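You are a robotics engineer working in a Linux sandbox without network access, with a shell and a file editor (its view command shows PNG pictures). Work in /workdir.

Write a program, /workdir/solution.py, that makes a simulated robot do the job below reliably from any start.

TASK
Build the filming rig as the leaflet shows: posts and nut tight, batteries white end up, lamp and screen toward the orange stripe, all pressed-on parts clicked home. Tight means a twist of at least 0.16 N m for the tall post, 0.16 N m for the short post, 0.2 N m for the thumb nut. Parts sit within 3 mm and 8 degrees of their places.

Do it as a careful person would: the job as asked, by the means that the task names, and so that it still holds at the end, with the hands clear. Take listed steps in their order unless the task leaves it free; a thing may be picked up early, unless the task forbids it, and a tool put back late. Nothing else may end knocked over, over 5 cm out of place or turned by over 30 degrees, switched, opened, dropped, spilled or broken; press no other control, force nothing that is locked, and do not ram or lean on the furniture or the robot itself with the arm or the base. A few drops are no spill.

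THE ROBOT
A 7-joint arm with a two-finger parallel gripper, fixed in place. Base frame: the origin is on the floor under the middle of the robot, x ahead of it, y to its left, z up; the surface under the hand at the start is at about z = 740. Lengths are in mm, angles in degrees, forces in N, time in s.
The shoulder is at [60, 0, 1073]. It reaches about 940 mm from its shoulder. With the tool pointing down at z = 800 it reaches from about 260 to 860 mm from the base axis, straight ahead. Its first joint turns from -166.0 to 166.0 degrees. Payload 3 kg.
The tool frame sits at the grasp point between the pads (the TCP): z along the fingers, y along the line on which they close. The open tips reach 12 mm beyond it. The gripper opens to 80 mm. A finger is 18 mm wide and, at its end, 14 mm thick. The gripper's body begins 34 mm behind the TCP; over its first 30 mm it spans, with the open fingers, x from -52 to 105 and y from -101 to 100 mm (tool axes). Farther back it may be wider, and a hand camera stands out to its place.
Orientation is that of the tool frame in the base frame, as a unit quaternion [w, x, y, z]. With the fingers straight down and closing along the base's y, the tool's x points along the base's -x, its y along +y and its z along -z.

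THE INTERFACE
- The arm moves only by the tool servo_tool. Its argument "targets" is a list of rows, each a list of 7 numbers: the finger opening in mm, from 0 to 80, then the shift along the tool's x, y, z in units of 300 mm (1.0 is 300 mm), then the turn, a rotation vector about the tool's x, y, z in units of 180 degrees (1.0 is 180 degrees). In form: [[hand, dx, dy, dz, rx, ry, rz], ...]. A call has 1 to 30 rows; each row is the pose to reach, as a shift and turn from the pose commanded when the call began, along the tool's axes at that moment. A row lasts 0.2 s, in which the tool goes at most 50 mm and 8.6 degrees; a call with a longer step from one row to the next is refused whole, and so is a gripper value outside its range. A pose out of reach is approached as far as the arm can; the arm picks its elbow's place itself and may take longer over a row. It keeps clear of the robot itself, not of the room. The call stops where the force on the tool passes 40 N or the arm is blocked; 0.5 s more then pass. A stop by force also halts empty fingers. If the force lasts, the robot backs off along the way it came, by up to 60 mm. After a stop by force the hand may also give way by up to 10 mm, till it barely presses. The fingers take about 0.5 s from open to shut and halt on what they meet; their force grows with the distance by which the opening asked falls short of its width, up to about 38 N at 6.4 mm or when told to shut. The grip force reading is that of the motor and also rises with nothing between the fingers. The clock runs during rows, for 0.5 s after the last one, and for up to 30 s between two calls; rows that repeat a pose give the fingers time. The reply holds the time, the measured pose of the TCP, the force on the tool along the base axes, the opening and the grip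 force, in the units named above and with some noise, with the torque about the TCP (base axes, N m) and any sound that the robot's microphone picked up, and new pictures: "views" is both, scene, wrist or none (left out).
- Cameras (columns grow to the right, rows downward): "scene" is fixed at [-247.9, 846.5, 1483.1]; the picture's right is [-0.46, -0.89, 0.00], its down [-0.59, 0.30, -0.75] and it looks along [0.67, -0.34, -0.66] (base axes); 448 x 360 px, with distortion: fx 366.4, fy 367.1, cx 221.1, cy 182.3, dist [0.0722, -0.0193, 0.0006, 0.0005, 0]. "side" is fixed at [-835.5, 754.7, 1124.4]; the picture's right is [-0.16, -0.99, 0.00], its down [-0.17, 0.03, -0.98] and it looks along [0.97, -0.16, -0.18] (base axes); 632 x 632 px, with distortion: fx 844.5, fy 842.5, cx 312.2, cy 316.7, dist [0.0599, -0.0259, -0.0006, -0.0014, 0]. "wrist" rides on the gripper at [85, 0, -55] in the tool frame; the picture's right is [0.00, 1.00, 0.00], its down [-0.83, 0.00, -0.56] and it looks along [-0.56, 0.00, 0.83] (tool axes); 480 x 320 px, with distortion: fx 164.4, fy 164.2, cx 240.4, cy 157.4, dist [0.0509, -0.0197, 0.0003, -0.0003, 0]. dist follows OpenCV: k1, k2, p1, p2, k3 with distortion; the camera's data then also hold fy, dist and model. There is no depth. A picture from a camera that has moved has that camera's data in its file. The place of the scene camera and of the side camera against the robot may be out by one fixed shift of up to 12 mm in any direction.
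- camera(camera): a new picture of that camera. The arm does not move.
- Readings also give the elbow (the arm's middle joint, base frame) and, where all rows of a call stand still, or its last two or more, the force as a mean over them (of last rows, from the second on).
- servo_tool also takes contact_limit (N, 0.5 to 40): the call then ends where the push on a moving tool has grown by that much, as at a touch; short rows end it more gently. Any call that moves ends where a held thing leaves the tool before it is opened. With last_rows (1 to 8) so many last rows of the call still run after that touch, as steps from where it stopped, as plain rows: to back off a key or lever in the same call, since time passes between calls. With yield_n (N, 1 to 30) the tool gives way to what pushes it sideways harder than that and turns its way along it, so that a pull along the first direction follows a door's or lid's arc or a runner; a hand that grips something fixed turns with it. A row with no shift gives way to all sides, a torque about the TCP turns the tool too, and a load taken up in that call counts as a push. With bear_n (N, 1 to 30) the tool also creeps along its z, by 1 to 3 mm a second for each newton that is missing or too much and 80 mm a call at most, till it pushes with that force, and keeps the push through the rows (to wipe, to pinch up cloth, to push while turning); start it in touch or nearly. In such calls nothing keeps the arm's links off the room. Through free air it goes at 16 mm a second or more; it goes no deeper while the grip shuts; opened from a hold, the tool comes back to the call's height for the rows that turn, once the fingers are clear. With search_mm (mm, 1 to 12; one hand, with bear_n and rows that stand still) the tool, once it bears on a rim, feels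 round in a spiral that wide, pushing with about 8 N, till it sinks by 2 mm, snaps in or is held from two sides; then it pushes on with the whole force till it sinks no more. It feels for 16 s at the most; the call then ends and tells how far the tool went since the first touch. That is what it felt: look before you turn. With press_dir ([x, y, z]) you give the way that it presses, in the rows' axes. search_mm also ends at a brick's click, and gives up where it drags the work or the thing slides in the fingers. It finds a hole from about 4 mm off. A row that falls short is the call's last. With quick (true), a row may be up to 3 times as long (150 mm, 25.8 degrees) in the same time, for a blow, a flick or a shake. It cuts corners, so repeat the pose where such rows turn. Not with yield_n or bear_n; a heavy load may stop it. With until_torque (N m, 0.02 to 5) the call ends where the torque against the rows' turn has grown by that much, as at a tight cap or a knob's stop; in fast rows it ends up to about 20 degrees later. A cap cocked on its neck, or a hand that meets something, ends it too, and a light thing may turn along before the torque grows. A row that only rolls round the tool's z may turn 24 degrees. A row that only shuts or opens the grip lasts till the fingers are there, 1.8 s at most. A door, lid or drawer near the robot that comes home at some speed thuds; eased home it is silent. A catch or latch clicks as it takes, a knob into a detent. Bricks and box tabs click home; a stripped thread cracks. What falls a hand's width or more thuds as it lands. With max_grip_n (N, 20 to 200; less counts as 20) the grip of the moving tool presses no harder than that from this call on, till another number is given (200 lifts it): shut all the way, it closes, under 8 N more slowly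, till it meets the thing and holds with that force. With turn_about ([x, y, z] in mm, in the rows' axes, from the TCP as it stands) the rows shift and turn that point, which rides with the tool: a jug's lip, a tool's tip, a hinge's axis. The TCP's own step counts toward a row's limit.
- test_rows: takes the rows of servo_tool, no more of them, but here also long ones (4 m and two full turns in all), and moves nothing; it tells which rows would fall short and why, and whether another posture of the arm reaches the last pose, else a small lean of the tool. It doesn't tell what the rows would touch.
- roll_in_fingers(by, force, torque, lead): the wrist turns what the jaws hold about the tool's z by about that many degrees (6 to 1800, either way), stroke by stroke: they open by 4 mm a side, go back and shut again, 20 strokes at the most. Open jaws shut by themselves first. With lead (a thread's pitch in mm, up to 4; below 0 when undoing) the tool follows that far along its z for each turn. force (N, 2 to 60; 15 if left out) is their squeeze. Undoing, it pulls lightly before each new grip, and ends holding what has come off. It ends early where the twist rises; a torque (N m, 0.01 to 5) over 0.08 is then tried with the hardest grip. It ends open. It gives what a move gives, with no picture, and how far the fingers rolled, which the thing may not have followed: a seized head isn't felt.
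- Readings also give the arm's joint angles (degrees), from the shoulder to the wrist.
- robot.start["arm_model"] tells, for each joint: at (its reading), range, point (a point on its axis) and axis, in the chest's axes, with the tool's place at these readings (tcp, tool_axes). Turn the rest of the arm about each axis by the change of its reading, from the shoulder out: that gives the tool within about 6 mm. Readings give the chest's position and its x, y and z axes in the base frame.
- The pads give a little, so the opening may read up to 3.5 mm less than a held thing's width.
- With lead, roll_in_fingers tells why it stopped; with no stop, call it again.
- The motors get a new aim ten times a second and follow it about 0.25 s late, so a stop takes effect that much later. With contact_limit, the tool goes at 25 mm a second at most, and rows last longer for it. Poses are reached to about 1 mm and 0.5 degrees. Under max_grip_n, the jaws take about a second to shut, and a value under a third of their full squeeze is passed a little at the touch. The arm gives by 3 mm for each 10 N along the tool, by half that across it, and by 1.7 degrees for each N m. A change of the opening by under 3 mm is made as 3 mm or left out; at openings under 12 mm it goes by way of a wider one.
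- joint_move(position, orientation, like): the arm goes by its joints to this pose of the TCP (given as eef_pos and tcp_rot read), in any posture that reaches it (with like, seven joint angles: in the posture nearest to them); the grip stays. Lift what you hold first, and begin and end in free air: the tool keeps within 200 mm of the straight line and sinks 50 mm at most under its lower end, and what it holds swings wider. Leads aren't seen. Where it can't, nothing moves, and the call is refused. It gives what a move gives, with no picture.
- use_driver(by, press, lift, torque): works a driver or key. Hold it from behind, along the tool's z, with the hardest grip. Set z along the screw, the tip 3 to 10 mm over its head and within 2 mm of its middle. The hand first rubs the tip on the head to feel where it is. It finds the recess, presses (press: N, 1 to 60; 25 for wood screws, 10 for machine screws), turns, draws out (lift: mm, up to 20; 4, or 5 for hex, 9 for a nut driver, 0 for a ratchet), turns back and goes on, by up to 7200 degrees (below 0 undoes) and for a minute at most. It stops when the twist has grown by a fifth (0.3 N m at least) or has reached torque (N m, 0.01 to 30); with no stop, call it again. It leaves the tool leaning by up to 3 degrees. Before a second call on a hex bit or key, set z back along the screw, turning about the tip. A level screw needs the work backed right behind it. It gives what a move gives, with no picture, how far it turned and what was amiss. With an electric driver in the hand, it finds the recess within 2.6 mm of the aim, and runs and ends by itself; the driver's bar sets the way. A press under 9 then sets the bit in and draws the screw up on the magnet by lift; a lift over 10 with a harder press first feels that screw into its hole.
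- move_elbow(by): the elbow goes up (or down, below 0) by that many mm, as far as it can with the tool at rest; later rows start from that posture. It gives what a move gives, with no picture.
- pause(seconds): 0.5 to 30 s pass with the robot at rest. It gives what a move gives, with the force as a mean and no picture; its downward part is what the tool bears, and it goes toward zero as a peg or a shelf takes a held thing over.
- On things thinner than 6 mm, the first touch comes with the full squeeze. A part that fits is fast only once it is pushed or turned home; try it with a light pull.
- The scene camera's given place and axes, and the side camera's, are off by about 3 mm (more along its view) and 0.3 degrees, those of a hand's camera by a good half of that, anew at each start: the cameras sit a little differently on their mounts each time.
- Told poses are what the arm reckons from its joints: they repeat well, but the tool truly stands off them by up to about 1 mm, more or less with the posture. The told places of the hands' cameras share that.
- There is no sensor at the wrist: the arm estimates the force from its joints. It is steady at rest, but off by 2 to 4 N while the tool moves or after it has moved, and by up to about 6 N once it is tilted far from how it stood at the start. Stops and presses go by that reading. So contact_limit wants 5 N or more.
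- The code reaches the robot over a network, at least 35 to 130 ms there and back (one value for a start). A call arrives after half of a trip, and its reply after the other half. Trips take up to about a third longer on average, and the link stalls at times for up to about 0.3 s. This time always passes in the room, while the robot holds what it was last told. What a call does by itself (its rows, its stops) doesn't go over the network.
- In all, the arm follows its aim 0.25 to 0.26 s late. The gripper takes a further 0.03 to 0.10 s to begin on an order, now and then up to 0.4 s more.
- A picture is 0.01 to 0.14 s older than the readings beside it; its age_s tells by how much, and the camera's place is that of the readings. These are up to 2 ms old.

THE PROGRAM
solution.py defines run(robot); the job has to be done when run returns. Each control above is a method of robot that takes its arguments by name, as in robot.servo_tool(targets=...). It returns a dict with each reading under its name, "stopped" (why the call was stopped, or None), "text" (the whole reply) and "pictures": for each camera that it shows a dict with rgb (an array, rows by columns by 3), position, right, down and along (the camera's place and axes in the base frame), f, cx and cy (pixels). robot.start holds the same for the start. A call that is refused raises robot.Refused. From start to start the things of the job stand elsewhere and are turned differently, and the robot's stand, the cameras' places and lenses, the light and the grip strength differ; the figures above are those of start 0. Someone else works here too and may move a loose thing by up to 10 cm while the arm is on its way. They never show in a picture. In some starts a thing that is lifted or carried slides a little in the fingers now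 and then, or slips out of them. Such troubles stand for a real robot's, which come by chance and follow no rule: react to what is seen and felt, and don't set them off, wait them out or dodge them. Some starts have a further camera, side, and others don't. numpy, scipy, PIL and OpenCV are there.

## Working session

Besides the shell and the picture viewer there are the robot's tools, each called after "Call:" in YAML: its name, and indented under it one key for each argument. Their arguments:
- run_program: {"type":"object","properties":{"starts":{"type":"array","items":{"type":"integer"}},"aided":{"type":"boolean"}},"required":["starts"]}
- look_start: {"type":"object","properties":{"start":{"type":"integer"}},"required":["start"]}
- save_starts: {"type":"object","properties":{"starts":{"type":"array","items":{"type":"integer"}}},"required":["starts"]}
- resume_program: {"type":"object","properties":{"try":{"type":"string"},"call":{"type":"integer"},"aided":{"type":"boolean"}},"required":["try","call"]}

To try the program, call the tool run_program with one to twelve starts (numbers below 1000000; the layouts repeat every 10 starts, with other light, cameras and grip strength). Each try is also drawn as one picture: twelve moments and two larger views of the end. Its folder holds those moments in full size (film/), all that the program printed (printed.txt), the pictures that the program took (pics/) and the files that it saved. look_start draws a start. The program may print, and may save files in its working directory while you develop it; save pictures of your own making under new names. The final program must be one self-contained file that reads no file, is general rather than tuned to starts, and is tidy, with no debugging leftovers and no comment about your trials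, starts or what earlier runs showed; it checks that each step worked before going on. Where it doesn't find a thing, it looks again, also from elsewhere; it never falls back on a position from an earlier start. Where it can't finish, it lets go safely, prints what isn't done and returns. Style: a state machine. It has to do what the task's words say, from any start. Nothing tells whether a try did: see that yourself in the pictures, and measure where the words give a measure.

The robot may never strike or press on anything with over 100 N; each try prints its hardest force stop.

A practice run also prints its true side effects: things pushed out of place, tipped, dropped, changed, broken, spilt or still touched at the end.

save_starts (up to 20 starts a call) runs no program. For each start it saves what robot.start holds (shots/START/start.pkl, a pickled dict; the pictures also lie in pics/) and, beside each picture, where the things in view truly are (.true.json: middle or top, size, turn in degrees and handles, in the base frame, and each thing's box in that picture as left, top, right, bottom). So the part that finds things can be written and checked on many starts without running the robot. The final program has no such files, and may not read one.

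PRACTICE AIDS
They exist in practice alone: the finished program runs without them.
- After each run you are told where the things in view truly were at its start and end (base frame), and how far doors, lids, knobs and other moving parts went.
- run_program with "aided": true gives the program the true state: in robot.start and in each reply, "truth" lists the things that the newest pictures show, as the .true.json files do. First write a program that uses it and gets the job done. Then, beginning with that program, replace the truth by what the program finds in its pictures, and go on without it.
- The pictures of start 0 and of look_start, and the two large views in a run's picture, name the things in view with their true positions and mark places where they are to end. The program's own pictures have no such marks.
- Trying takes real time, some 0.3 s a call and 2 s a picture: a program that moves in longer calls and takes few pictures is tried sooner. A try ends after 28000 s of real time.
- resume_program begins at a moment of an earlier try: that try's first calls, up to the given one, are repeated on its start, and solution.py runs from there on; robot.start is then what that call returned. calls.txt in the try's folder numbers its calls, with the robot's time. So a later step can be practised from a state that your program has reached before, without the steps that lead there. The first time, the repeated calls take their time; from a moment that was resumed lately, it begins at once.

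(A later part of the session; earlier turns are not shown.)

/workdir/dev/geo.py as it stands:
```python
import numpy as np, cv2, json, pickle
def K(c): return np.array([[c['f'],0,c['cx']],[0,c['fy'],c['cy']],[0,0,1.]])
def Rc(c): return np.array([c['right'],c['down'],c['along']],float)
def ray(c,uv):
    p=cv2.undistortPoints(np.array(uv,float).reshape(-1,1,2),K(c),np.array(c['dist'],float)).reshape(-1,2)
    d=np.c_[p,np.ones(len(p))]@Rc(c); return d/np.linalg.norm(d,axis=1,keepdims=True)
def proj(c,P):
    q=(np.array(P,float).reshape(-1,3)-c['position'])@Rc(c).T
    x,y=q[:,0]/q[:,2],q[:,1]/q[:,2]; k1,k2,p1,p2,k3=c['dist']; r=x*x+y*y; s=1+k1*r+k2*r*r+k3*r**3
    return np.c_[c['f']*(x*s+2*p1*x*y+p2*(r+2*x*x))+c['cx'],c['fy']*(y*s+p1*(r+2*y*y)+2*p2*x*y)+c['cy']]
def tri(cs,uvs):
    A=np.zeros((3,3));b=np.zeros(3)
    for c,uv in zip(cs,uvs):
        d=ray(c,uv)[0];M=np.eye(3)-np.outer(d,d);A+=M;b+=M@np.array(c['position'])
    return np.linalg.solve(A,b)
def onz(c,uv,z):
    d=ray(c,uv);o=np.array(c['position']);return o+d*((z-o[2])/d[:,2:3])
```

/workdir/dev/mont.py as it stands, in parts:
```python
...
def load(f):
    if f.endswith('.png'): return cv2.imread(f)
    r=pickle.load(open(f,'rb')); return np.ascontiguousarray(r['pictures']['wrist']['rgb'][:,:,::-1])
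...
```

```bash
cd /workdir; ls; ls src dev runs; wc -l src/* dev/*; cat solution.py
```

```text
dev
pics
runs
shots
solution.py
src
start0
dev:
__pycache__
f1.py
f1g.py
f2.py
fit0.py
fitg.py
geo.py
hand.py
leaf.py
lib.py
lib2.py
mo.py
mont.py

runs:
002_start1
003_start7
004_start7
005_start7
006_start7
007_start7
008_start7
009_start7
010_start7
011_start7
012_start7
013_start7
014_start7
015_start7

src:
a_geometry.py
b_parts.py
c_vision.py
e_arm.py
    193 src/a_geometry.py
     42 src/b_parts.py
    146 src/c_vision.py
    147 src/e_arm.py
      0 dev/__pycache__
     35 dev/f1.py
     35 dev/f1g.py
     14 dev/f2.py
     75 dev/fit0.py
     75 dev/fitg.py
     17 dev/geo.py
     16 dev/hand.py
     15 dev/leaf.py
     36 dev/lib.py
     38 dev/lib2.py
     54 dev/mo.py
     17 dev/mont.py
    955 total
exec(open('/workdir/dev/lib2.py').read())
def run(robot):
    a=D(robot); axis=np.array([637.0,150.4]); tot=1768; a.hold(1,34)
    base=lambda h,z:tool_at([*axis,z],h,18)
    for k in range(7):
        z=781
        a.fly(line(a.aim,base(30,z)),34); a.shut(20 if k<5 else 200); m=[a.mz(1)[0]]
        for h in (20,10,0,-10,-20,-30,-40):
            a.follow(line(a.aim,base(h,z))); m.append(a.reading['moment'][2])
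            if 'sound' in a.reading['text'] or 'crack' in a.reading['text']: a.st()
        tot+=70
        t=[t for t in robot.camera(camera='wrist')['truth'] if t['name'] in ('thumb nut','phone cradle')]
        print(robot._n-1,tot,np.round(m,2),a.force.round(0),[(q['yaw'],q['foot_top_z'][0]) for q in t])
        a.hold(1,34)
    a.st()wc: dev/__pycache__: Is a directory
```

```bash
cd /workdir; cat src/a_geometry.py src/b_parts.py
```

```text
"""Builds the filming rig with a 7-joint arm and its hand camera.

Lengths are in mm, angles in degrees. A pose is a 4 x 4 matrix in the robot's base frame.
"""
import itertools
from dataclasses import dataclass, field

import cv2
import numpy as np
from scipy.spatial.transform import Rotation

# ---------------------------------------------------------------- geometry

X, Y, Z = np.eye(3)


def pose(position=(0, 0, 0), rotation=None):
    matrix = np.eye(4)
    matrix[:3, 3] = position
    if rotation is not None:
        matrix[:3, :3] = rotation
    return matrix


def turn(axis, degrees):
    return Rotation.from_rotvec(np.asarray(axis, float) * degrees, degrees=True).as_matrix()


def upright(x=0, y=0, z=0, yaw=0):
    return pose((x, y, z), turn(Z, yaw))


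def twist(vector):
    """The pose of a small shift and turn, given as six numbers."""
    return pose(vector[:3], turn(vector[3:], 1))


def inverse(matrix):
    return pose(-matrix[:3, :3].T @ matrix[:3, 3], matrix[:3, :3].T)


def apply(matrix, points):
    return np.asarray(points, float) @ matrix[:3, :3].T + matrix[:3, 3]


def shifted(matrix, shift):
    return pose(shift) @ matrix


def unit(vectors):
    return vectors / np.maximum(np.linalg.norm(vectors, axis=-1, keepdims=True), 1e-9)


def wrap(angle, period=360):
    return (angle + period / 2) % period - period / 2


def direction(degrees):
    return np.array([np.cos(np.radians(degrees)), np.sin(np.radians(degrees)), 0.0])


def angle_of(vector):
    return float(np.degrees(np.arctan2(vector[1], vector[0])))


def yaw_of(matrix):
    return angle_of((matrix[0, 0] + matrix[1, 1], matrix[1, 0] - matrix[0, 1]))


def tilt_of(matrix):
    return float(np.degrees(np.arccos(np.clip(matrix[2, 2], -1, 1))))


def distance(a, b):
    return float(np.linalg.norm(a[:3, 3] - b[:3, 3]))


@dataclass(frozen=True)
class Solid:
    """A box, or a cylinder along z, with its colour. A flat one is a mark on a face."""
    low: tuple
    high: tuple
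    round: bool = False
    colour: str = "dark"
    facing: tuple = None


def box(x, y, z, colour="dark", facing=None):
    """x, y and z are ranges; a single number is a width about zero."""
    spans = [(-s / 2, s / 2) if np.isscalar(s) else s for s in (x, y, z)]
    return Solid(*zip(*spans), False, colour, facing)


def rod(diameter, z, colour="dark", at=(0, 0), facing=None):
    r = diameter / 2
    return Solid((at[0] - r, at[1] - r, z[0]), (at[0] + r, at[1] + r, z[1]), True, colour, facing)


class Shape:
    """A rigid thing made of solids, with sample points along its edges."""

    def __init__(self, *solids, spacing=2.5):
        self.solids = solids
        self.spacing = spacing
        bodies = [s for s in solids if s.facing is None]
        low, high = np.array([s.low for s in bodies], float), np.array([s.high for s in bodies], float)
        self.middles, self.halves = (low + high) / 2, (high - low) / 2
        self.round = np.array([s.round for s in bodies])
        self.low, self.high = low.min(0), high.max(0)
        self.middle = (self.low + self.high) / 2
        self.radius = np.linalg.norm(self.high - self.low) / 2
        self.edges = self._edges()

    def gap(self, points):
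        """The signed distance of each point from the shape."""
        offsets = np.asarray(points, float)[:, None] - self.middles
        out = np.abs(offsets) - self.halves
        if self.round.any():
            out[:, self.round, 0] = np.hypot(*offsets[:, self.round, :2].T).T - self.halves[self.round, 0]
            out[:, self.round, 1] = -1e3
        return (np.linalg.norm(np.maximum(out, 0), axis=2) + np.minimum(out.max(2), 0)).min(1)

    def hits(self, origin, rays, shrink=0.0):
        """For each ray and solid, the multiple of the ray at which it enters; inf if it misses."""
        start, halves = origin - self.middles, self.halves - shrink
        rays = np.where(np.abs(rays) < 1e-9, 1e-9, rays)[:, None]
        first, second = (-halves - start) / rays, (halves - start) / rays
        enter, leave = np.minimum(first, second).max(2), np.maximum(first, second).min(2)
        if self.round.any():
            a = (rays[..., :2] ** 2).sum(2)
            b = (rays[..., :2] * start[:, :2]).sum(2)
            square = b * b - a * ((start[:, :2] ** 2).sum(1) - halves[:, 0] ** 2)
            root = np.sqrt(np.maximum(square, 0))
            enter = np.where(self.round, np.maximum(enter, (-b - root) / a), enter)
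            leave = np.where(self.round, np.minimum(leave, (-b + root) / a), leave)
        return np.where((enter < leave) & (enter > 0), enter, np.inf)

    def hides(self, origin, points, shrink=0.25):
        return self.hits(origin, points - origin, shrink).min(1) < 1

    def _fractions(self, length):
        count = int(np.clip(length / self.spacing + 0.37, 1, 40))
        return (np.arange(count) + 0.5) / count

    def _edges(self):
        """Rows of point, tangent and the normals of the two faces that meet there."""
        rows = []
        for solid in self.solids:
            low, high = np.array(solid.low, float), np.array(solid.high, float)
            middle, half = (low + high) / 2, (high - low) / 2
            found = []
            if solid.round:
                for share in self._fractions(2.5 * np.pi * half[0]):
                    out = direction(360 * share)
                    found += [(middle + out * half[0] + Z * half[2] * side, np.cross(Z, out), out, Z * side)
                              for side in ((1, -1) if solid.facing is None else (1,))]
            else:
                for along, (a, b) in zip(range(3), ((1, 2), (2, 0), (0, 1))):
                    sides = [(1,) if half[k] == 0 else (1, -1) for k in (a, b)]
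                    for sa, sb in itertools.product(*sides) if half[along] else ():
                        axis, na, nb = np.eye(3)[along], np.eye(3)[a] * sa, np.eye(3)[b] * sb
                        found += [(middle + (na + nb + axis * (2 * share - 1)) * half, axis, na, nb)
                                  for share in self._fractions(2 * half[along])]
            found = np.array(found)
            if solid.facing is not None:
                found[:, 2] = found[:, 3] = solid.facing
            elif not any(s.colour != solid.colour for s in self.solids if s.facing is None and self._touch(s, solid)):
                point, _, na, nb = found.transpose(1, 0, 2)
                covered = [self.gap(point + 0.3 * (na * i + nb * j)) < 0 for i, j in ((1, -1), (-1, 1), (1, 1))]
                found = found[np.sum(covered, axis=0) % 2 == 0]
            rows.append(found)
        return np.concatenate(rows)

    @staticmethod
    def _touch(a, b):
        return np.all(np.minimum(a.high, b.high) >= np.maximum(a.low, b.low))

    def outline(self, eye):
        """Points and tangents of the edges that can be seen from eye."""
        point, tangent, na, nb = self.edges.transpose(1, 0, 2)
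        sight = unit(eye - point)
        faces = np.maximum((na * sight).sum(1), (nb * sight).sum(1)) > 0.03
        points, tangents = [point[faces]], [tangent[faces]]
        for middle, half in zip(self.middles[self.round], self.halves[self.round]):
            toward = eye[:2] - middle[:2]
            if np.hypot(*toward) > half[0] * 1.05:
                spread = np.degrees(np.arccos(half[0] / np.hypot(*toward)))
                heights = np.outer(2 * self._fractions(2 * half[2]) - 1, Z * half[2])
                for side in (spread, -spread):
                    points.append(middle + direction(angle_of(toward) + side) * half[0] + heights)
                    tangents.append(np.tile(Z, (len(heights), 1)))
        points, tangents = np.concatenate(points), np.concatenate(tangents)
        return points, tangents, ~self.hides(eye, points)


# ---------------------------------------------------------------- the parts
# A part's frame lies at the middle of its foot; its front (stripe, screen, lip) faces -y.

PLATE_TOP = 11.2
BOSS = (0, -21.5)
LAMP_STUD, MIC_STUD = (-135, 10.5), (135, 10.5)

BATTERY = Shape(rod(14, (0, 36), "green"), rod(14, (36, 49), "white"), spacing=2)
SHAPES = {
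    "plate": Shape(box(329.2, (-52.6, 59.8), (3, PLATE_TOP)), box(329, (-59.8, -52.6), (3, PLATE_TOP), "orange"),
                   rod(6.3, (PLATE_TOP, 23.4), "steel", LAMP_STUD), rod(6.3, (PLATE_TOP, 23.4), "steel", MIC_STUD),
                   box(12, (-27.5, -15.5), (PLATE_TOP, 21.7), "steel"), rod(6.3, (21.7, 33), "steel", BOSS)),
    "block": Shape(box(170, 130, (0, 23.8), "wood"), box(168, 4, (23.8, 23.8), facing=(0, 0, 1))),
    "tall post": Shape(rod(25.6, (0, 58.6), "mirror"), rod(11.5, (58.6, 72.6), "steel"), spacing=2),
    "short post": Shape(rod(26.4, (0, 33.2), "red"), rod(12, (33.2, 47.4), "steel"), spacing=2),
    "nut": Shape(rod(24.7, (0, 18.2), "gold"), spacing=2),
    "cradle": Shape(box(44, (-35.4, 36), (0, 12.2)), box(44, (28.7, 36), (12.2, 83.8)),
                    box(43.6, (15, 19), (12.2, 23.2), "orange"), rod(5.8, (83.8, 95.3), "steel", (0, 32.3)),
                    box(13.4, (-25.7, -12.3), (12.2, 12.2), facing=(0, 0, 1))),
    "lamp": Shape(box(83.7, (-15.9, 24), (0, 75.2)), box(69.6, (-23.6, -15.9), (0, 8.5)),
                  box((34.8, 41.85), (-23.6, -15.9), (0, 75)), box((-41.85, -34.8), (-23.6, -15.9), (0, 75)),
                  box(69.4, (-15.9, -15.9), (8.8, 71), "white", (0, -1, 0)),
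                  rod(15.2, (75.2, 75.2), at=(16, 8), facing=(0, 0, 1)),
                  rod(15.2, (75.2, 75.2), at=(-16, 8), facing=(0, 0, 1))),
    "holder": Shape(rod(31.8, (0, 45.1), "white"), rod(23.3, (45.1, 45.1), "grey", facing=(0, 0, 1)), spacing=2),
    "left battery": BATTERY,
    "right battery": BATTERY,
    "filter": Shape(box(76, 3.2, (0, 68), "amber"), box(25.5, 3.2, (68, 73.4), "amber"),
                    box(25.5, 12, (73.4, 88), "amber")),
    "cover": Shape(box(59.5, 23.4, (0, 17.8), "grey"), spacing=2),
    "phone": Shape(box(146, 8.2, (0, 70.5), "teal"), box(140, (-4.1, -4.1), (3, 67.5), "screen", (0, -1, 0))),
    "microphone": Shape(rod(19.8, (0, 72), "mirror"), rod(16, (72, 98.2), "grey"), spacing=2),
    "windscreen": Shape(rod(38, (0, 38.5)), rod(27, (38.5, 43.5)), spacing=2),
    "clamp": Shape(box(35.7, 27.8, (8.3, 22.2)), box(35.6, (-13.8, -9.3), (0, 8.3), "orange"),
                   box(35.7, (9.8, 13.9), (0, 8.3)), rod(7.4, (22.2, 22.2), at=(0, 5.1), facing=(0, 0, 1)), spacing=2),
}

# Where the parts of the parts block stand in it.
IN_BLOCK = {"left battery": upright(-60, -45, 6), "right battery": upright(-10, -45, 6),
            "microphone": upright(50, -45, 6), "filter": upright(0, 0, 6), "phone": upright(0, 48, 6)}
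```

```bash
cd /workdir; cat src/c_vision.py src/e_arm.py dev/lib2.py
```

```text
# ---------------------------------------------------------------- fitting shapes to pictures

ON_TABLE = (15, 15, 0, 0, 0, 15)


def gripper_shape(opening):
    half = opening / 2
    fingers = [box(width, sorted((side * (half + inner), side * (half + outer))), height)
               for side in (1, -1) for width, inner, outer, height in ((22, -2, 16, (-10, 14)), (24, 3, 26, (-36, -10)))]
    return Shape(*fingers, box(42, 206, (-110, -33)), spacing=200)


def quaternion_matrix(wxyz):
    return Rotation.from_quat(np.roll(wxyz, -1)).as_matrix()


def tool_pose(reading):
    return pose(reading["eef_pos"], quaternion_matrix(reading["tcp_rot"]))


class View:
    """A picture of the hand camera. mount corrects the camera's told place."""

    def __init__(self, reading, mount):
        picture = reading["pictures"]["wrist"]
        axes = np.array([picture["right"], picture["down"], picture["along"]], float).T
        self.told = pose(picture["position"], Rotation.from_matrix(axes).as_matrix())
        self.mount = mount
        self.tool = tool_pose(reading)
        self.lens = np.array([[picture["f"], 0, picture["cx"]], [0, picture.get("fy", picture["f"]), picture["cy"]],
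                              [0, 0, 1]])
        self.distortion = np.array(picture.get("dist", np.zeros(5)), float)
        self.light = cv2.GaussianBlur((np.asarray(picture["rgb"], np.float32) / 255) ** 2, (0, 0), 0.7)
        self.height, self.width = self.light.shape[:2]
        self.blockers = [(gripper_shape(reading["width"]), self.tool)]

    @property
    def camera(self):
        return self.told @ self.mount

    def pixels(self, seen):
        """The pixels of points given in the camera's frame."""
        x, y = np.clip(seen[:, :2] / np.maximum(seen[:, 2:], 1), -2, 2).T
        k1, k2, p1, p2, k3 = self.distortion
        r = x * x + y * y
        scale = 1 + r * (k1 + r * (k2 + r * k3))
        bent = np.c_[x * scale + 2 * p1 * x * y + p2 * (r + 2 * x * x), y * scale + p1 * (r + 2 * y * y) + 2 * p2 * x * y]
        return bent * np.diag(self.lens)[:2] + self.lens[:2, 2]

    def project(self, points, blockers=(), border=5):
        """The pixels of points in the base frame, and which of them are in sight."""
        camera = self.camera
        seen = apply(inverse(camera), points)
        pixels = self.pixels(seen)
        visible = (seen[:, 2] > 20) & (np.hypot(seen[:, 0], seen[:, 1]) < 1.7 * seen[:, 2])
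        visible &= np.all((pixels > border) & (pixels < (self.width - 1 - border, self.height - 1 - border)), axis=1)
        for shape, place in (*self.blockers, *blockers):
            if visible.any():
                back = inverse(place)
                visible[visible] = ~shape.hides(apply(back, camera[:3, 3]), apply(back, points[visible]))
        return pixels, visible

    def rays(self, pixels):
        flat = cv2.undistortPoints(np.asarray(pixels, float).reshape(-1, 1, 2), self.lens, self.distortion)
        return unit(np.c_[flat.reshape(-1, 2), np.ones(len(flat))] @ self.camera[:3, :3].T)

    def sample(self, image, pixels, method=cv2.INTER_LINEAR):
        """The image's values at a two-dimensional array of pixels."""
        pixels = pixels.astype(np.float32)
        return cv2.remap(image, pixels[..., 0], pixels[..., 1], method, borderMode=cv2.BORDER_REPLICATE)

    def match_edges(self, shape, place, reach, blockers=()):
        """Looks, up to reach pixels to each side, for the picture's edge at each visible edge point.

        Gives the points, how the edge moves with each (pixels per mm), the offsets found and their weights.
        """
        camera = self.camera
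        points, tangents, clear = shape.outline(apply(inverse(place), camera[:3, 3]))
        points, tangents = apply(place, points[clear]), tangents[clear] @ place[:3, :3].T
        pixels, visible = self.project(points, blockers)
        if visible.sum() < 3:
            return np.zeros((0, 3)), np.zeros((0, 3)), np.zeros(0), np.zeros(0)
        points, tangents, pixels = points[visible], tangents[visible], pixels[visible]
        back = inverse(camera)
        slopes = np.stack([self.pixels(apply(back, points + 0.1 * axis)) - pixels for axis in (X, Y, Z)], 2) * 10
        along = np.einsum("nij,nj->ni", slopes, tangents)
        density = np.clip(np.linalg.norm(along, axis=1) * shape.spacing / 2, 0, 1)
        along = unit(along)
        across = along[:, ::-1] * (-1, 1)
        steps = np.arange(-reach - 1, reach + 1.01, 0.5)
        line = pixels[:, None] + across[:, None] * steps[:, None]
        profile = np.mean([self.sample(self.light, line + along[:, None] * k, cv2.INTER_CUBIC) for k in (-1, 0, 1)], 0)
        slope = np.linalg.norm(profile[:, 2:] - profile[:, :-2], axis=2)
        contrast = np.linalg.norm(np.sqrt(np.abs(profile[:, 2:])) - np.sqrt(np.abs(profile[:, :-2])), axis=2) * 255
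        peaks = (slope[:, 1:-1] >= slope[:, :-2]) & (slope[:, 1:-1] > slope[:, 2:])
        merit = peaks * np.sqrt(contrast[:, 1:-1]) * np.exp(-(steps[2:-2] / reach) ** 2)
        rows, best = np.arange(len(points)), merit.argmax(1) + 1
        before, top, after = (slope[rows, best + k] for k in (-1, 0, 1))
        offsets = steps[best + 1] + 0.25 * np.clip((before - after) / np.minimum(before - 2 * top + after, -1e-9), -1, 1)
        strength = (merit.max(1) > 0) * np.clip((contrast[rows, best] - 4) / 10, 0, 1)
        return points, np.einsum("ni,nij->nj", across, slopes), offsets, np.c_[strength * density, density]


def twist_slopes(points, slopes, frame):
    """How far the edges move for a small shift and turn of their points in frame."""
    slopes, points = slopes @ frame[:3, :3], apply(inverse(frame), points)
    return np.c_[slopes, np.radians(np.cross(points, slopes))]


def robust_solve(slopes, offsets, weights, freedom, start, scale):
    """Least squares that ignores outliers, with a prior of width freedom about -start."""
    prior = np.diag(1 / np.maximum(freedom, 1e-5) ** 2)
    step = np.zeros(len(freedom))
    for round_ in range(6):
        trusted = weights / (1 + ((offsets - slopes @ step) / (scale * (3 if round_ == 0 else 1))) ** 2)
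        normal = slopes.T @ (slopes * trusted[:, None]) + prior
        step = np.linalg.solve(normal, slopes.T @ (trusted * offsets) - prior @ start)
    return step, np.sqrt(np.diag(np.linalg.inv(normal)))


@dataclass
class Fit:
    place: np.ndarray
    support: float  # the share of the visible edges that the pictures confirm
    seen: float  # how many edge points were in sight
    doubt: np.ndarray  # the uncertainty left in each of the six freedoms


def fit_shape(shape, place, views, freedom=ON_TABLE, blockers=(), reaches=(5, 3, 2, 1.5), frame=None):
    """Moves a shape, within freedom (shifts and turns in frame), until its edges lie on those of the pictures."""
    frame = place if frame is None else frame
    inside, total = inverse(frame) @ place, np.zeros(6)
    for reach in reaches:
        moved = frame @ twist(total)
        matches = [view.match_edges(shape, moved @ inside, reach, blockers) for view in views]
        matches = [match for match in matches if len(match[0])]
        if not matches:
            return Fit(place, 0, 0, np.array(freedom, float))
        points, slopes, offsets, weights = (np.concatenate(column) for column in zip(*matches))
        slopes = twist_slopes(points, slopes, pose(moved[:3, 3], frame[:3, :3]))
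        step, doubt = robust_solve(slopes, offsets, weights[:, 0], np.array(freedom, float), total, 0.3 * reach)
        total += step
    confirmed = np.abs(offsets - slopes @ step) < 0.8
    return Fit(frame @ twist(total) @ inside, weights[confirmed, 0].sum() / weights[:, 1].sum(), weights[:, 1].sum(), doubt)


# ---------------------------------------------------------------- the arm

DOWN = np.diag([-1.0, 1.0, -1.0])
UPPER_ARM, FOREARM, WRIST_OFFSET, WRIST_TO_TCP = 326.6, 392.8, 88.0, 207.0
ROLL_RANGE = (-106, 196)  # the heading, counted from the way out from the shoulder, that the last joint allows


class Trouble(Exception):
    """A step did not work."""


def tool_at(position, heading, lean=0.0):
    """The hand points down with its camera behind it, seen along heading, and leans its fingers ahead."""
    return pose(position, turn(Z, heading) @ turn(Y, -lean) @ DOWN)


def attitude(tool):
    """Splits the tool's orientation into a heading and a swing (a level rotation vector) away from straight down."""
    axis = np.cross(-Z, tool[:3, 2])
    swing = unit(axis) * np.degrees(np.arctan2(np.linalg.norm(axis), -tool[2, 2]))
    return yaw_of(turn(swing, -1) @ tool[:3, :3] @ DOWN), swing


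def line(start, goal, step=40.0, turn_step=8.0):
    """Poses on the straight way from start to goal."""
    spin = Rotation.from_matrix(goal[:3, :3] @ start[:3, :3].T).as_rotvec(degrees=True)
    count = max(1, int(np.ceil(max(distance(start, goal) / step, np.linalg.norm(spin) / turn_step))))
    return [pose(start[:3, 3] + (goal[:3, 3] - start[:3, 3]) * k / count, turn(spin, k / count) @ start[:3, :3])
            for k in range(1, count + 1)]


def spun(tool, axis, degrees, rise=0.0):
    """The tool, turned about the upright line through axis."""
    return upright(axis[0], axis[1], rise, degrees) @ pose((-axis[0], -axis[1], 0)) @ tool


class Arm:
    """Moves the robot by poses in the base frame and keeps its newest reading."""

    def __init__(self, robot):
        self.robot = robot
        self.reading = robot.start
        self.aim = self.tool
        self.opening = min(80.0, robot.start["width"])
        self.shoulder = np.array(robot.start["chest position"]) + np.array(robot.start["chest axes"])[0] * 60
        self.mount = np.eye(4)
        self.clicks = 0

    @property
    def tool(self):
        return tool_pose(self.reading)

    @property
    def width(self):
        return self.reading["width"]

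    @property
    def force(self):
        return np.array(self.reading.get("mean force", self.reading["contact_force"]), float)

    def bearing(self, point):
        return angle_of(np.asarray(point)[:2] - self.shoulder[:2])

    def radius(self, point):
        return float(np.hypot(*(np.asarray(point)[:2] - self.shoulder[:2])))

    def roll(self, tool):
        return wrap(attitude(tool)[0] - self.bearing(tool[:3, 3]) - 45) + 45

    def wrist(self, tool):
        flange = tool[:3, 3] - WRIST_TO_TCP * tool[:3, 2]
        home = self.shoulder - flange
        return flange + WRIST_OFFSET * unit(home - (home @ tool[:3, 2]) * tool[:3, 2])

    def spare_reach(self, tool):
        """How much farther the arm could stretch at this pose; below zero if it cannot take it."""
        stretch = np.linalg.norm(self.wrist(tool) - self.shoulder)
        roll = self.roll(tool)
        return min(UPPER_ARM + FOREARM - stretch, stretch - 270, 3 * (roll - ROLL_RANGE[0]), 3 * (ROLL_RANGE[1] - roll))

    def sweep(self, start, goal):
        """Poses from start to goal, round the shoulder, that roll the way the last joint allows."""
        first, last = (np.r_[self.radius(t[:3, 3]), self.bearing(t[:3, 3]), t[2, 3], self.roll(t),
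                             turn(Z, -self.bearing(t[:3, 3])) @ attitude(t)[1]] for t in (start, goal))
        change = last - first
        turning = abs(change[1] + change[3]) + np.linalg.norm(change[4:]) + abs(change[1]) * np.linalg.norm(last[4:]) / 57
        count = max(1, int(np.ceil(max(distance(start, goal) / 35, turning / 7.5))))
        poses = []
        for k in range(1, count + 1):
            radius, bearing, height, roll, *swing = first + change * k / count
            position = np.r_[(self.shoulder + direction(bearing) * radius)[:2], height]
            poses.append(pose(position, turn(Z, bearing) @ turn(swing, 1) @ turn(Z, roll) @ DOWN))
        return poses

    def call(self, name, **arguments):
        self.reading = getattr(self.robot, name)(**arguments)
        self.clicks += self.reading["text"].lower().count("click")
        return self.reading["stopped"]

    def follow(self, poses, opening=None, **options):
        """Goes through the poses; gives the reason if it was stopped."""
        if opening is not None:
            self.opening = float(np.clip(opening, 0, 80))
        steps, last = [], self.aim
        for goal in poses:
            steps += line(last, goal, 45, 8.3)
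            last = goal
        while steps:
            relative = [inverse(self.aim) @ step for step in steps[:30]]
            spins = Rotation.from_matrix([r[:3, :3] for r in relative]).as_rotvec() / np.pi
            count = next((k for k, spin in enumerate(spins) if np.linalg.norm(spin) > 0.9), len(spins))
            rows = [[self.opening, *(r[:3, 3] / 300).tolist(), *spin.tolist()] for r, spin in zip(relative[:count], spins)]
            stopped = self.call("servo_tool", targets=rows, **options)
            if stopped or "bear_n" in options or "out of reach" in self.reading["text"]:
                self.aim = self.tool
                return stopped or ("bear_n" not in options and "out of reach")
            self.aim, steps = steps[count - 1], steps[count:]
        return None

    def fly(self, poses, opening=None):
        """Goes through free air, where the measured pose also corrects the reckoned aim."""
        stopped = self.follow([*poses, poses[-1]], opening)
        if stopped:
            raise Trouble("the arm was stopped on its way: " + stopped)
        error = self.tool @ inverse(self.aim)
        spin = Rotation.from_matrix(error[:3, :3]).as_rotvec(degrees=True)
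        self.aim = pose(0.6 * self.aim[:3, 3] + 0.4 * self.tool[:3, 3], turn(spin, 0.4) @ self.aim[:3, :3])

    def hold(self, rows=2, opening=None, **options):
        return self.follow([self.aim] * rows, opening, **options)

    def shut(self, force=200):
        self.hold(1, 0, max_grip_n=force)
        return self.width

    def touch(self, goal, limit=7):
        """Goes slowly toward goal; tells whether it met something."""
        return bool(self.follow(line(self.aim, goal, 4), contact_limit=limit))

    def bear(self, force, rows=5, **options):
        """Pushes straight down with this force."""
        return self.hold(rows, bear_n=force, press_dir=(self.aim[:3, :3].T @ -Z).tolist(), **options)

    def look(self):
        return View({**self.reading, **self.robot.camera(camera="wrist")}, self.mount)
import sys,pickle
for _f in ('a_geometry','b_parts','c_vision','e_arm'): exec(open('/workdir/src/%s.py'%_f).read())
MOUNT=twist(np.array([1.23,1.23,-3.04,-.08,.02,-.07]))
SKIP=('time','eef_pos','tcp_rot','contact_force','moment','width','gripper_force','joint angles','elbow','chest position','chest axes',"joints allow a turn about the tool's z of",'mean force','stops so far')
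def show(P): return '%s yaw %.1f tilt %.1f'%(P[:3,3].round(1),yaw_of(P),tilt_of(P))
class D(Arm):
    def __init__(s,robot): super().__init__(robot); s.mount=MOUNT
    def st(s,tag=''):
        r=s.reading; ex=[l[:75] for l in r['text'].split('\n') if l.split(':')[0] not in SKIP]
        print('#%d'%(s.robot._n-1),tag,r['eef_pos'],'F',s.force.round(0),'w',r['width'],ex or '')
    def look(s):
        r={**s.reading,**s.robot.camera(camera='wrist')}; pickle.dump(r,open('v%03d.pkl'%(s.robot._n-1),'wb')); return View(r,s.mount)
    def truth(s,*names):
        r=s.robot.camera(camera='scene'); r2=s.robot.camera(camera='wrist')
        print('  truth',sorted({str((t['name'],t['centre'],t['yaw'],t['tilt'],t['foot_top_z'])) for t in r['truth']+r2['truth'] if t['name'] in names}))
    def over(s,T,z,w=None,above=10):
        up=lambda t:shifted(t,Z*max(0,z-t[2,3]))
        g=shifted(T,Z*above); s.fly([up(s.aim)]); s.fly(s.sweep(s.aim,up(g))+[g],w)
    def locate(s,name,P,head,z,freedom=ON_TABLE,spread=(0,50),at=None):
        vs=[]; sh=SHAPES[name]; c=apply(P,[0,0,sh.high[2]] if at is None else at)
        for h in spread:
            s.over(tool_at(np.r_[(c+20*direction(head+h))[:2],z],head+h),z,None,0); vs.append(s.look())
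        f=fit_shape(sh,P,vs,freedom); print('  fit',name,show(f.place),'sup %.2f n %d'%(f.support,f.seen)); return f.place
    def inhand(s,name,G):
        v=s.look(); f=fit_shape(SHAPES[name],v.tool@G,[v],(3,.5,3,.5,6,.5),frame=v.tool); N=inverse(v.tool)@f.place
        D=N@inverse(G); print('  held',name,D[:3,3].round(1),Rotation.from_matrix(D[:3,:3]).as_rotvec(degrees=True).round(1),'sup %.2f n %d'%(f.support,f.seen)); return N
    def grab(s,name,P,at,head,w,z,lean=0,up=30,force=200):
        T=tool_at(apply(P,at),head,lean); s.over(T,z,w,25)
        if s.touch(T): s.st('HIT')
        s.shut(force); s.st('grip'); G=inverse(s.tool)@P; s.fly(line(s.aim,shifted(s.aim,Z*up),8)); s.inhand(name,G); return G
    def put(s,G,P,above,z,by=0):
        T=P@inverse(G); s.over(T,z,None,above+8); s.fly([shifted(T,Z*above)]); s.touch(shifted(T,-Z*by)); s.st('touch, goal %s'%T[:3,3].round(1)); return T
    def push(s,n,**kw): s.bear(n,**kw); s.st('bear %s %s'%(n,kw))
    def release(s,w,up=40): s.hold(1,w); s.aim=s.tool; s.fly([shifted(s.aim,Z*up)])
    def mz(s,n=6):
        m=[]
        for k in range(n): s.call('pause',seconds=.5); m.append(s.reading['moment'][2])
        return np.mean(m),np.std(m)
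```

View /workdir/start0/pics/000_scene.png

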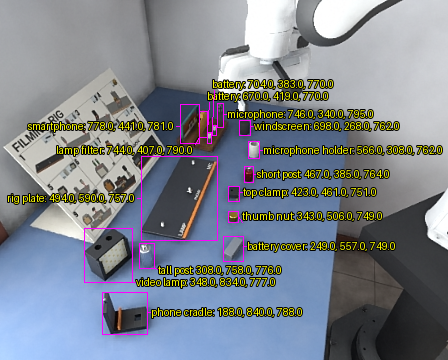

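```bash
cd /workdir; ls runs/005_start7 runs/005_start7/pics runs/015_start7 runs/015_start7/* | head -120; tail -5 runs/015_start7/calls.txt; cat runs/015_start7/printed.txt; cat dev/mont.py; ls shots/7 shots/7/pics; python3 -c "
import json
for t in json.load(open('shots/7/pics/000_scene.true.json')): print(t)"
```

```text
runs/015_start7/calls.txt
runs/015_start7/film.png
runs/015_start7/printed.txt
runs/015_start7/solution.py

runs/005_start7:
calls.txt
film
film.png
leaf.pkl
leaf_28_13.pkl
leaf_28_38.pkl
leaf_28_62.pkl
leaf_28_87.pkl
leaf_56_13.pkl
leaf_56_38.pkl
leaf_56_62.pkl
leaf_56_87.pkl
leaf_80_13.pkl
leaf_80_38.pkl
leaf_80_62.pkl
leaf_80_87.pkl
over.pkl
pics
printed.txt
solution.py

runs/005_start7/pics:
000_scene.json
000_scene.png
000_side.json
000_side.png
000_wrist.json
000_wrist.png
002_wrist.json
002_wrist.png
004_wrist.json
004_wrist.png
007_wrist.json
007_wrist.png
009_wrist.json
009_wrist.png
011_wrist.json
011_wrist.png
013_wrist.json
013_wrist.png
016_wrist.json
016_wrist.png
018_wrist.json
018_wrist.png
020_wrist.json
020_wrist.png
022_wrist.json
022_wrist.png
025_wrist.json
025_wrist.png
027_wrist.json
027_wrist.png
029_wrist.json
029_wrist.png
031_wrist.json
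031_wrist.png

runs/015_start7:
calls.txt
film
film.png
pics
printed.txt
solution.py

runs/015_start7/film:
00_296s.png
01_313s.png
02_348s.png
03_367s.png
04_409s.png
05_431s.png
06_479s.png
07_505s.png
08_559s.png
09_589s.png
10_654s.png
11_666s.png

runs/015_start7/pics:
352_wrist.json
352_wrist.png
365_wrist.json
365_wrist.png
377_wrist.json
377_wrist.png
390_wrist.json
390_wrist.png
402_wrist.json
402_wrist.png
414_wrist.json
414_wrist.png
427_wrist.json
427_wrist.png
384 662.1 s servo_tool
385 663.8 s servo_tool
386 664.8 s servo_tool
387 664.9 s camera
388 665.8 s servo_tool
12 1838 [ 0.02 -0.03  0.01  0.08  0.1   0.13 -0.03  0.  ] [-2. -4.  0.] [(-91.0, 751.0), (77.0, 764.0)]
24 1908 [ 0.34  0.13  0.23  0.15 -0.08 -0.02  0.04 -0.03] [-1. -2.  0.] [(-91.0, 751.0), (6.0, 764.0)]
36 1978 [ 0.07  0.01  0.04  0.01  0.02  0.   -0.01  0.04] [-0. -1.  1.] [(-91.0, 751.0), (-64.0, 763.0)]
48 2048 [ 0.22  0.03  0.15  0.12  0.07  0.02 -0.02  0.07] [-1. -2.  1.] [(-91.0, 751.0), (-134.0, 763.0)]
60 2118 [ 0.06  0.05  0.04  0.03 -0.01  0.02  0.05  0.03] [ 1. -4.  5.] [(-91.0, 751.0), (156.0, 763.0)]
72 2188 [0.06 0.18 0.1  0.05 0.14 0.25 0.35 0.3 ] [-4. -2.  2.] [(-91.0, 751.0), (104.0, 763.0)]
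84 2258 [ 0.06  0.61  0.38 -0.03  0.32  0.34  0.11  0.34] [ 0. -3. -0.] [(-91.0, 751.0), (95.0, 763.0)]
#85  [636.9, 149.8, 781.5] F [-1. -2. -0.] w 33.8 
import sys,glob,pickle,cv2,numpy as np
def load(f):
    if f.endswith('.png'): return cv2.imread(f)
    r=pickle.load(open(f,'rb')); return np.ascontiguousarray(r['pictures']['wrist']['rgb'][:,:,::-1])
def mont(files,out,box=None,s=2,cols=4,gamma=1.0):
    ims=[]
    for f in files:
        im=load(f)
        if box: im=im[box[1]:box[3],box[0]:box[2]]
        im=cv2.resize(im,None,fx=s,fy=s,interpolation=cv2.INTER_CUBIC)
        if gamma!=1: im=(255*(im/255.)**gamma).astype(np.uint8)
        cv2.putText(im,f.split('/')[-1][:-4],(4,16),0,.55,(0,255,255),1); ims.append(im)
    while len(ims)%cols: ims.append(ims[0]*0)
    cv2.imwrite(out,np.vstack([np.hstack(ims[i:i+cols]) for i in range(0,len(ims),cols)]))
if __name__=='__main__':
    box=eval(sys.argv[1]); s=float(sys.argv[2]); cols=int(sys.argv[3]); g=float(sys.argv[4])
    mont(sys.argv[5:],'/workdir/pics/m.png',box,s,cols,g)
shots/7:
pics
start.pkl

shots/7/pics:
000_scene.json
000_scene.png
000_scene.true.json
000_side.json
000_side.png
000_side.true.json
000_wrist.json
000_wrist.png
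000_wrist.true.json
time_s
things
```

```bash
cd /workdir; ls -la pics; cat dev/leaf.py; python3 -c "
import json
for t in json.load(open('shots/7/pics/000_scene.true.json'))['things']: print(t)"; sed -n 1,3p runs/015_start7/calls.txt; wc -l runs/015_start7/calls.txt
```

```text
total 8204
drwxr-xr-x 2 agent agent    4096 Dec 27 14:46 .
drwxr-xr-x 8 agent agent    4096 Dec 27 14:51 ..
-rw-r--r-- 1 agent agent 1355808 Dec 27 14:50 a.png
-rw-r--r-- 1 agent agent 2529810 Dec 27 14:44 leaf.png
-rw-r--r-- 1 agent agent 1796220 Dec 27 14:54 m.png
-rw-r--r-- 1 agent agent 2699364 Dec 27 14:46 m1.png
import sys;sys.path.insert(0,'dev')
from geo import *
d='runs/005_start7/'
TL=np.array([930,367,1009.]);TR=np.array([912,-56,1007.]);BL=np.array([778,374,745.])
def view(name,u0,u1,v0,v1,W):
    c=pickle.load(open(d+name+'.pkl','rb'))['pictures']['wrist']
    H=int(W*(v1-v0)*305/((u1-u0)*423))
    u,v=np.meshgrid(np.linspace(u0,u1,W),np.linspace(v0,v1,H))
    P=TL+(TR-TL)*u[...,None]+(BL-TL)*v[...,None]
    q=proj(c,P).reshape(H,W,2).astype(np.float32)
    return cv2.remap(c['rgb'][:,:,::-1],q[...,0],q[...,1],cv2.INTER_CUBIC)
rows=[]
for v,(v0,v1) in zip((28,56,80),((.08,.42),(.37,.71),(.66,1.0))):
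    rows.append(np.hstack([view('leaf_%d_%d'%(v,u),u/100-.135,u/100+.135,v0,v1,480)[:430] for u in (13,38,62,87)]))
cv2.imwrite('pics/leaf.png',np.vstack(rows))
{'name': 'rig plate', 'centre': [660.0, 150.0, 757.0], 'size': [330.0, 120.0, 34.0], 'yaw': -90.0, 'tilt': 0, 'foot_top_z': [740.0, 774.0], 'box': [142, 172, 248, 259]}
{'name': 'phone cradle', 'centre': [604.0, 525.0, 788.0], 'size': [44.0, 72.0, 96.0], 'yaw': -86.0, 'tilt': 0, 'foot_top_z': [740.0, 835.0], 'box': [76, 284, 126, 341]}
{'name': 'smartphone', 'centre': [804.0, -194.0, 781.0], 'size': [147.0, 8.0, 71.0], 'yaw': -59.0, 'tilt': 0, 'foot_top_z': [746.0, 817.0], 'box': [224, 110, 230, 150]}
{'name': 'microphone', 'centre': [751.0, -285.0, 795.0], 'size': [20.0, 20.0, 99.0], 'yaw': -59.0, 'tilt': 0, 'foot_top_z': [746.0, 845.0], 'box': [252, 106, 258, 128]}
{'name': 'lamp filter', 'centre': [763.0, -219.0, 790.0], 'size': [76.0, 12.0, 88.0], 'yaw': -59.0, 'tilt': 0, 'foot_top_z': [746.0, 834.0], 'box': [240, 115, 244, 145]}
{'name': 'battery', 'centre': [694.0, -191.0, 770.0], 'size': [14.0, 14.0, 49.0], 'yaw': -59.0, 'tilt': 0, 'foot_top_z': [746.0, 795.0], 'box': [252, 136, 256, 146]}
{'name': 'battery', 'centre': [720.0, -233.0, 770.0], 'size': [14.0, 14.0, 49.0], 'yaw': -59.0, 'tilt': 0, 'foot_top_z': [746.0, 795.0], 'box': [252, 128, 256, 136]}
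{'name': 'tall post', 'centre': [602.0, 363.0, 776.0], 'size': [26.0, 26.0, 73.0], 'yaw': 99.0, 'tilt': 0, 'foot_top_z': [740.0, 813.0], 'box': [151, 250, 166, 277]}
{'name': 'short post', 'centre': [386.0, 18.0, 764.0], 'size': [26.0, 26.0, 48.0], 'yaw': 84.0, 'tilt': 0, 'foot_top_z': [740.0, 788.0], 'box': [304, 211, 316, 230]}
{'name': 'thumb nut', 'centre': [475.0, 265.0, 749.0], 'size': [25.0, 25.0, 19.0], 'yaw': 78.0, 'tilt': 0, 'foot_top_z': [740.0, 759.0], 'box': [223, 262, 233, 275]}
{'name': 'video lamp', 'centre': [675.0, 383.0, 777.0], 'size': [84.0, 48.0, 75.0], 'yaw': -106.0, 'tilt': 0, 'foot_top_z': [740.0, 815.0], 'box': [105, 228, 152, 279]}
{'name': 'battery cover', 'centre': [497.0, 347.0, 749.0], 'size': [60.0, 24.0, 18.0], 'yaw': -123.0, 'tilt': 0, 'foot_top_z': [740.0, 758.0], 'box': [185, 277, 213, 299]}
{'name': 'top clamp', 'centre': [542.0, 236.0, 751.0], 'size': [36.0, 28.0, 22.0], 'yaw': -107.0, 'tilt': 0, 'foot_top_z': [740.0, 762.0], 'box': [203, 238, 222, 257]}
{'name': 'microphone holder', 'centre': [536.0, -109.0, 762.0], 'size': [32.0, 32.0, 45.0], 'yaw': -85.0, 'tilt': 0, 'foot_top_z': [740.0, 785.0], 'box': [277, 165, 289, 184]}
{'name': 'windscreen', 'centre': [410.0, -151.0, 762.0], 'size': [38.0, 38.0, 44.0], 'yaw': -70.0, 'tilt': 0, 'foot_top_z': [740.0, 784.0], 'box': [321, 175, 337, 194]}
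{'name': 'parts block', 'centre': [763.0, -219.0, 752.0], 'size': [170.0, 130.0, 24.0], 'yaw': -59.0, 'tilt': 0, 'foot_top_z': [740.0, 764.0], 'box': [219, 121, 260, 155]}
1 3.0 s servo_tool
2 4.3 s servo_tool
3 5.1 s servo_tool
388 runs/015_start7/calls.txt
```

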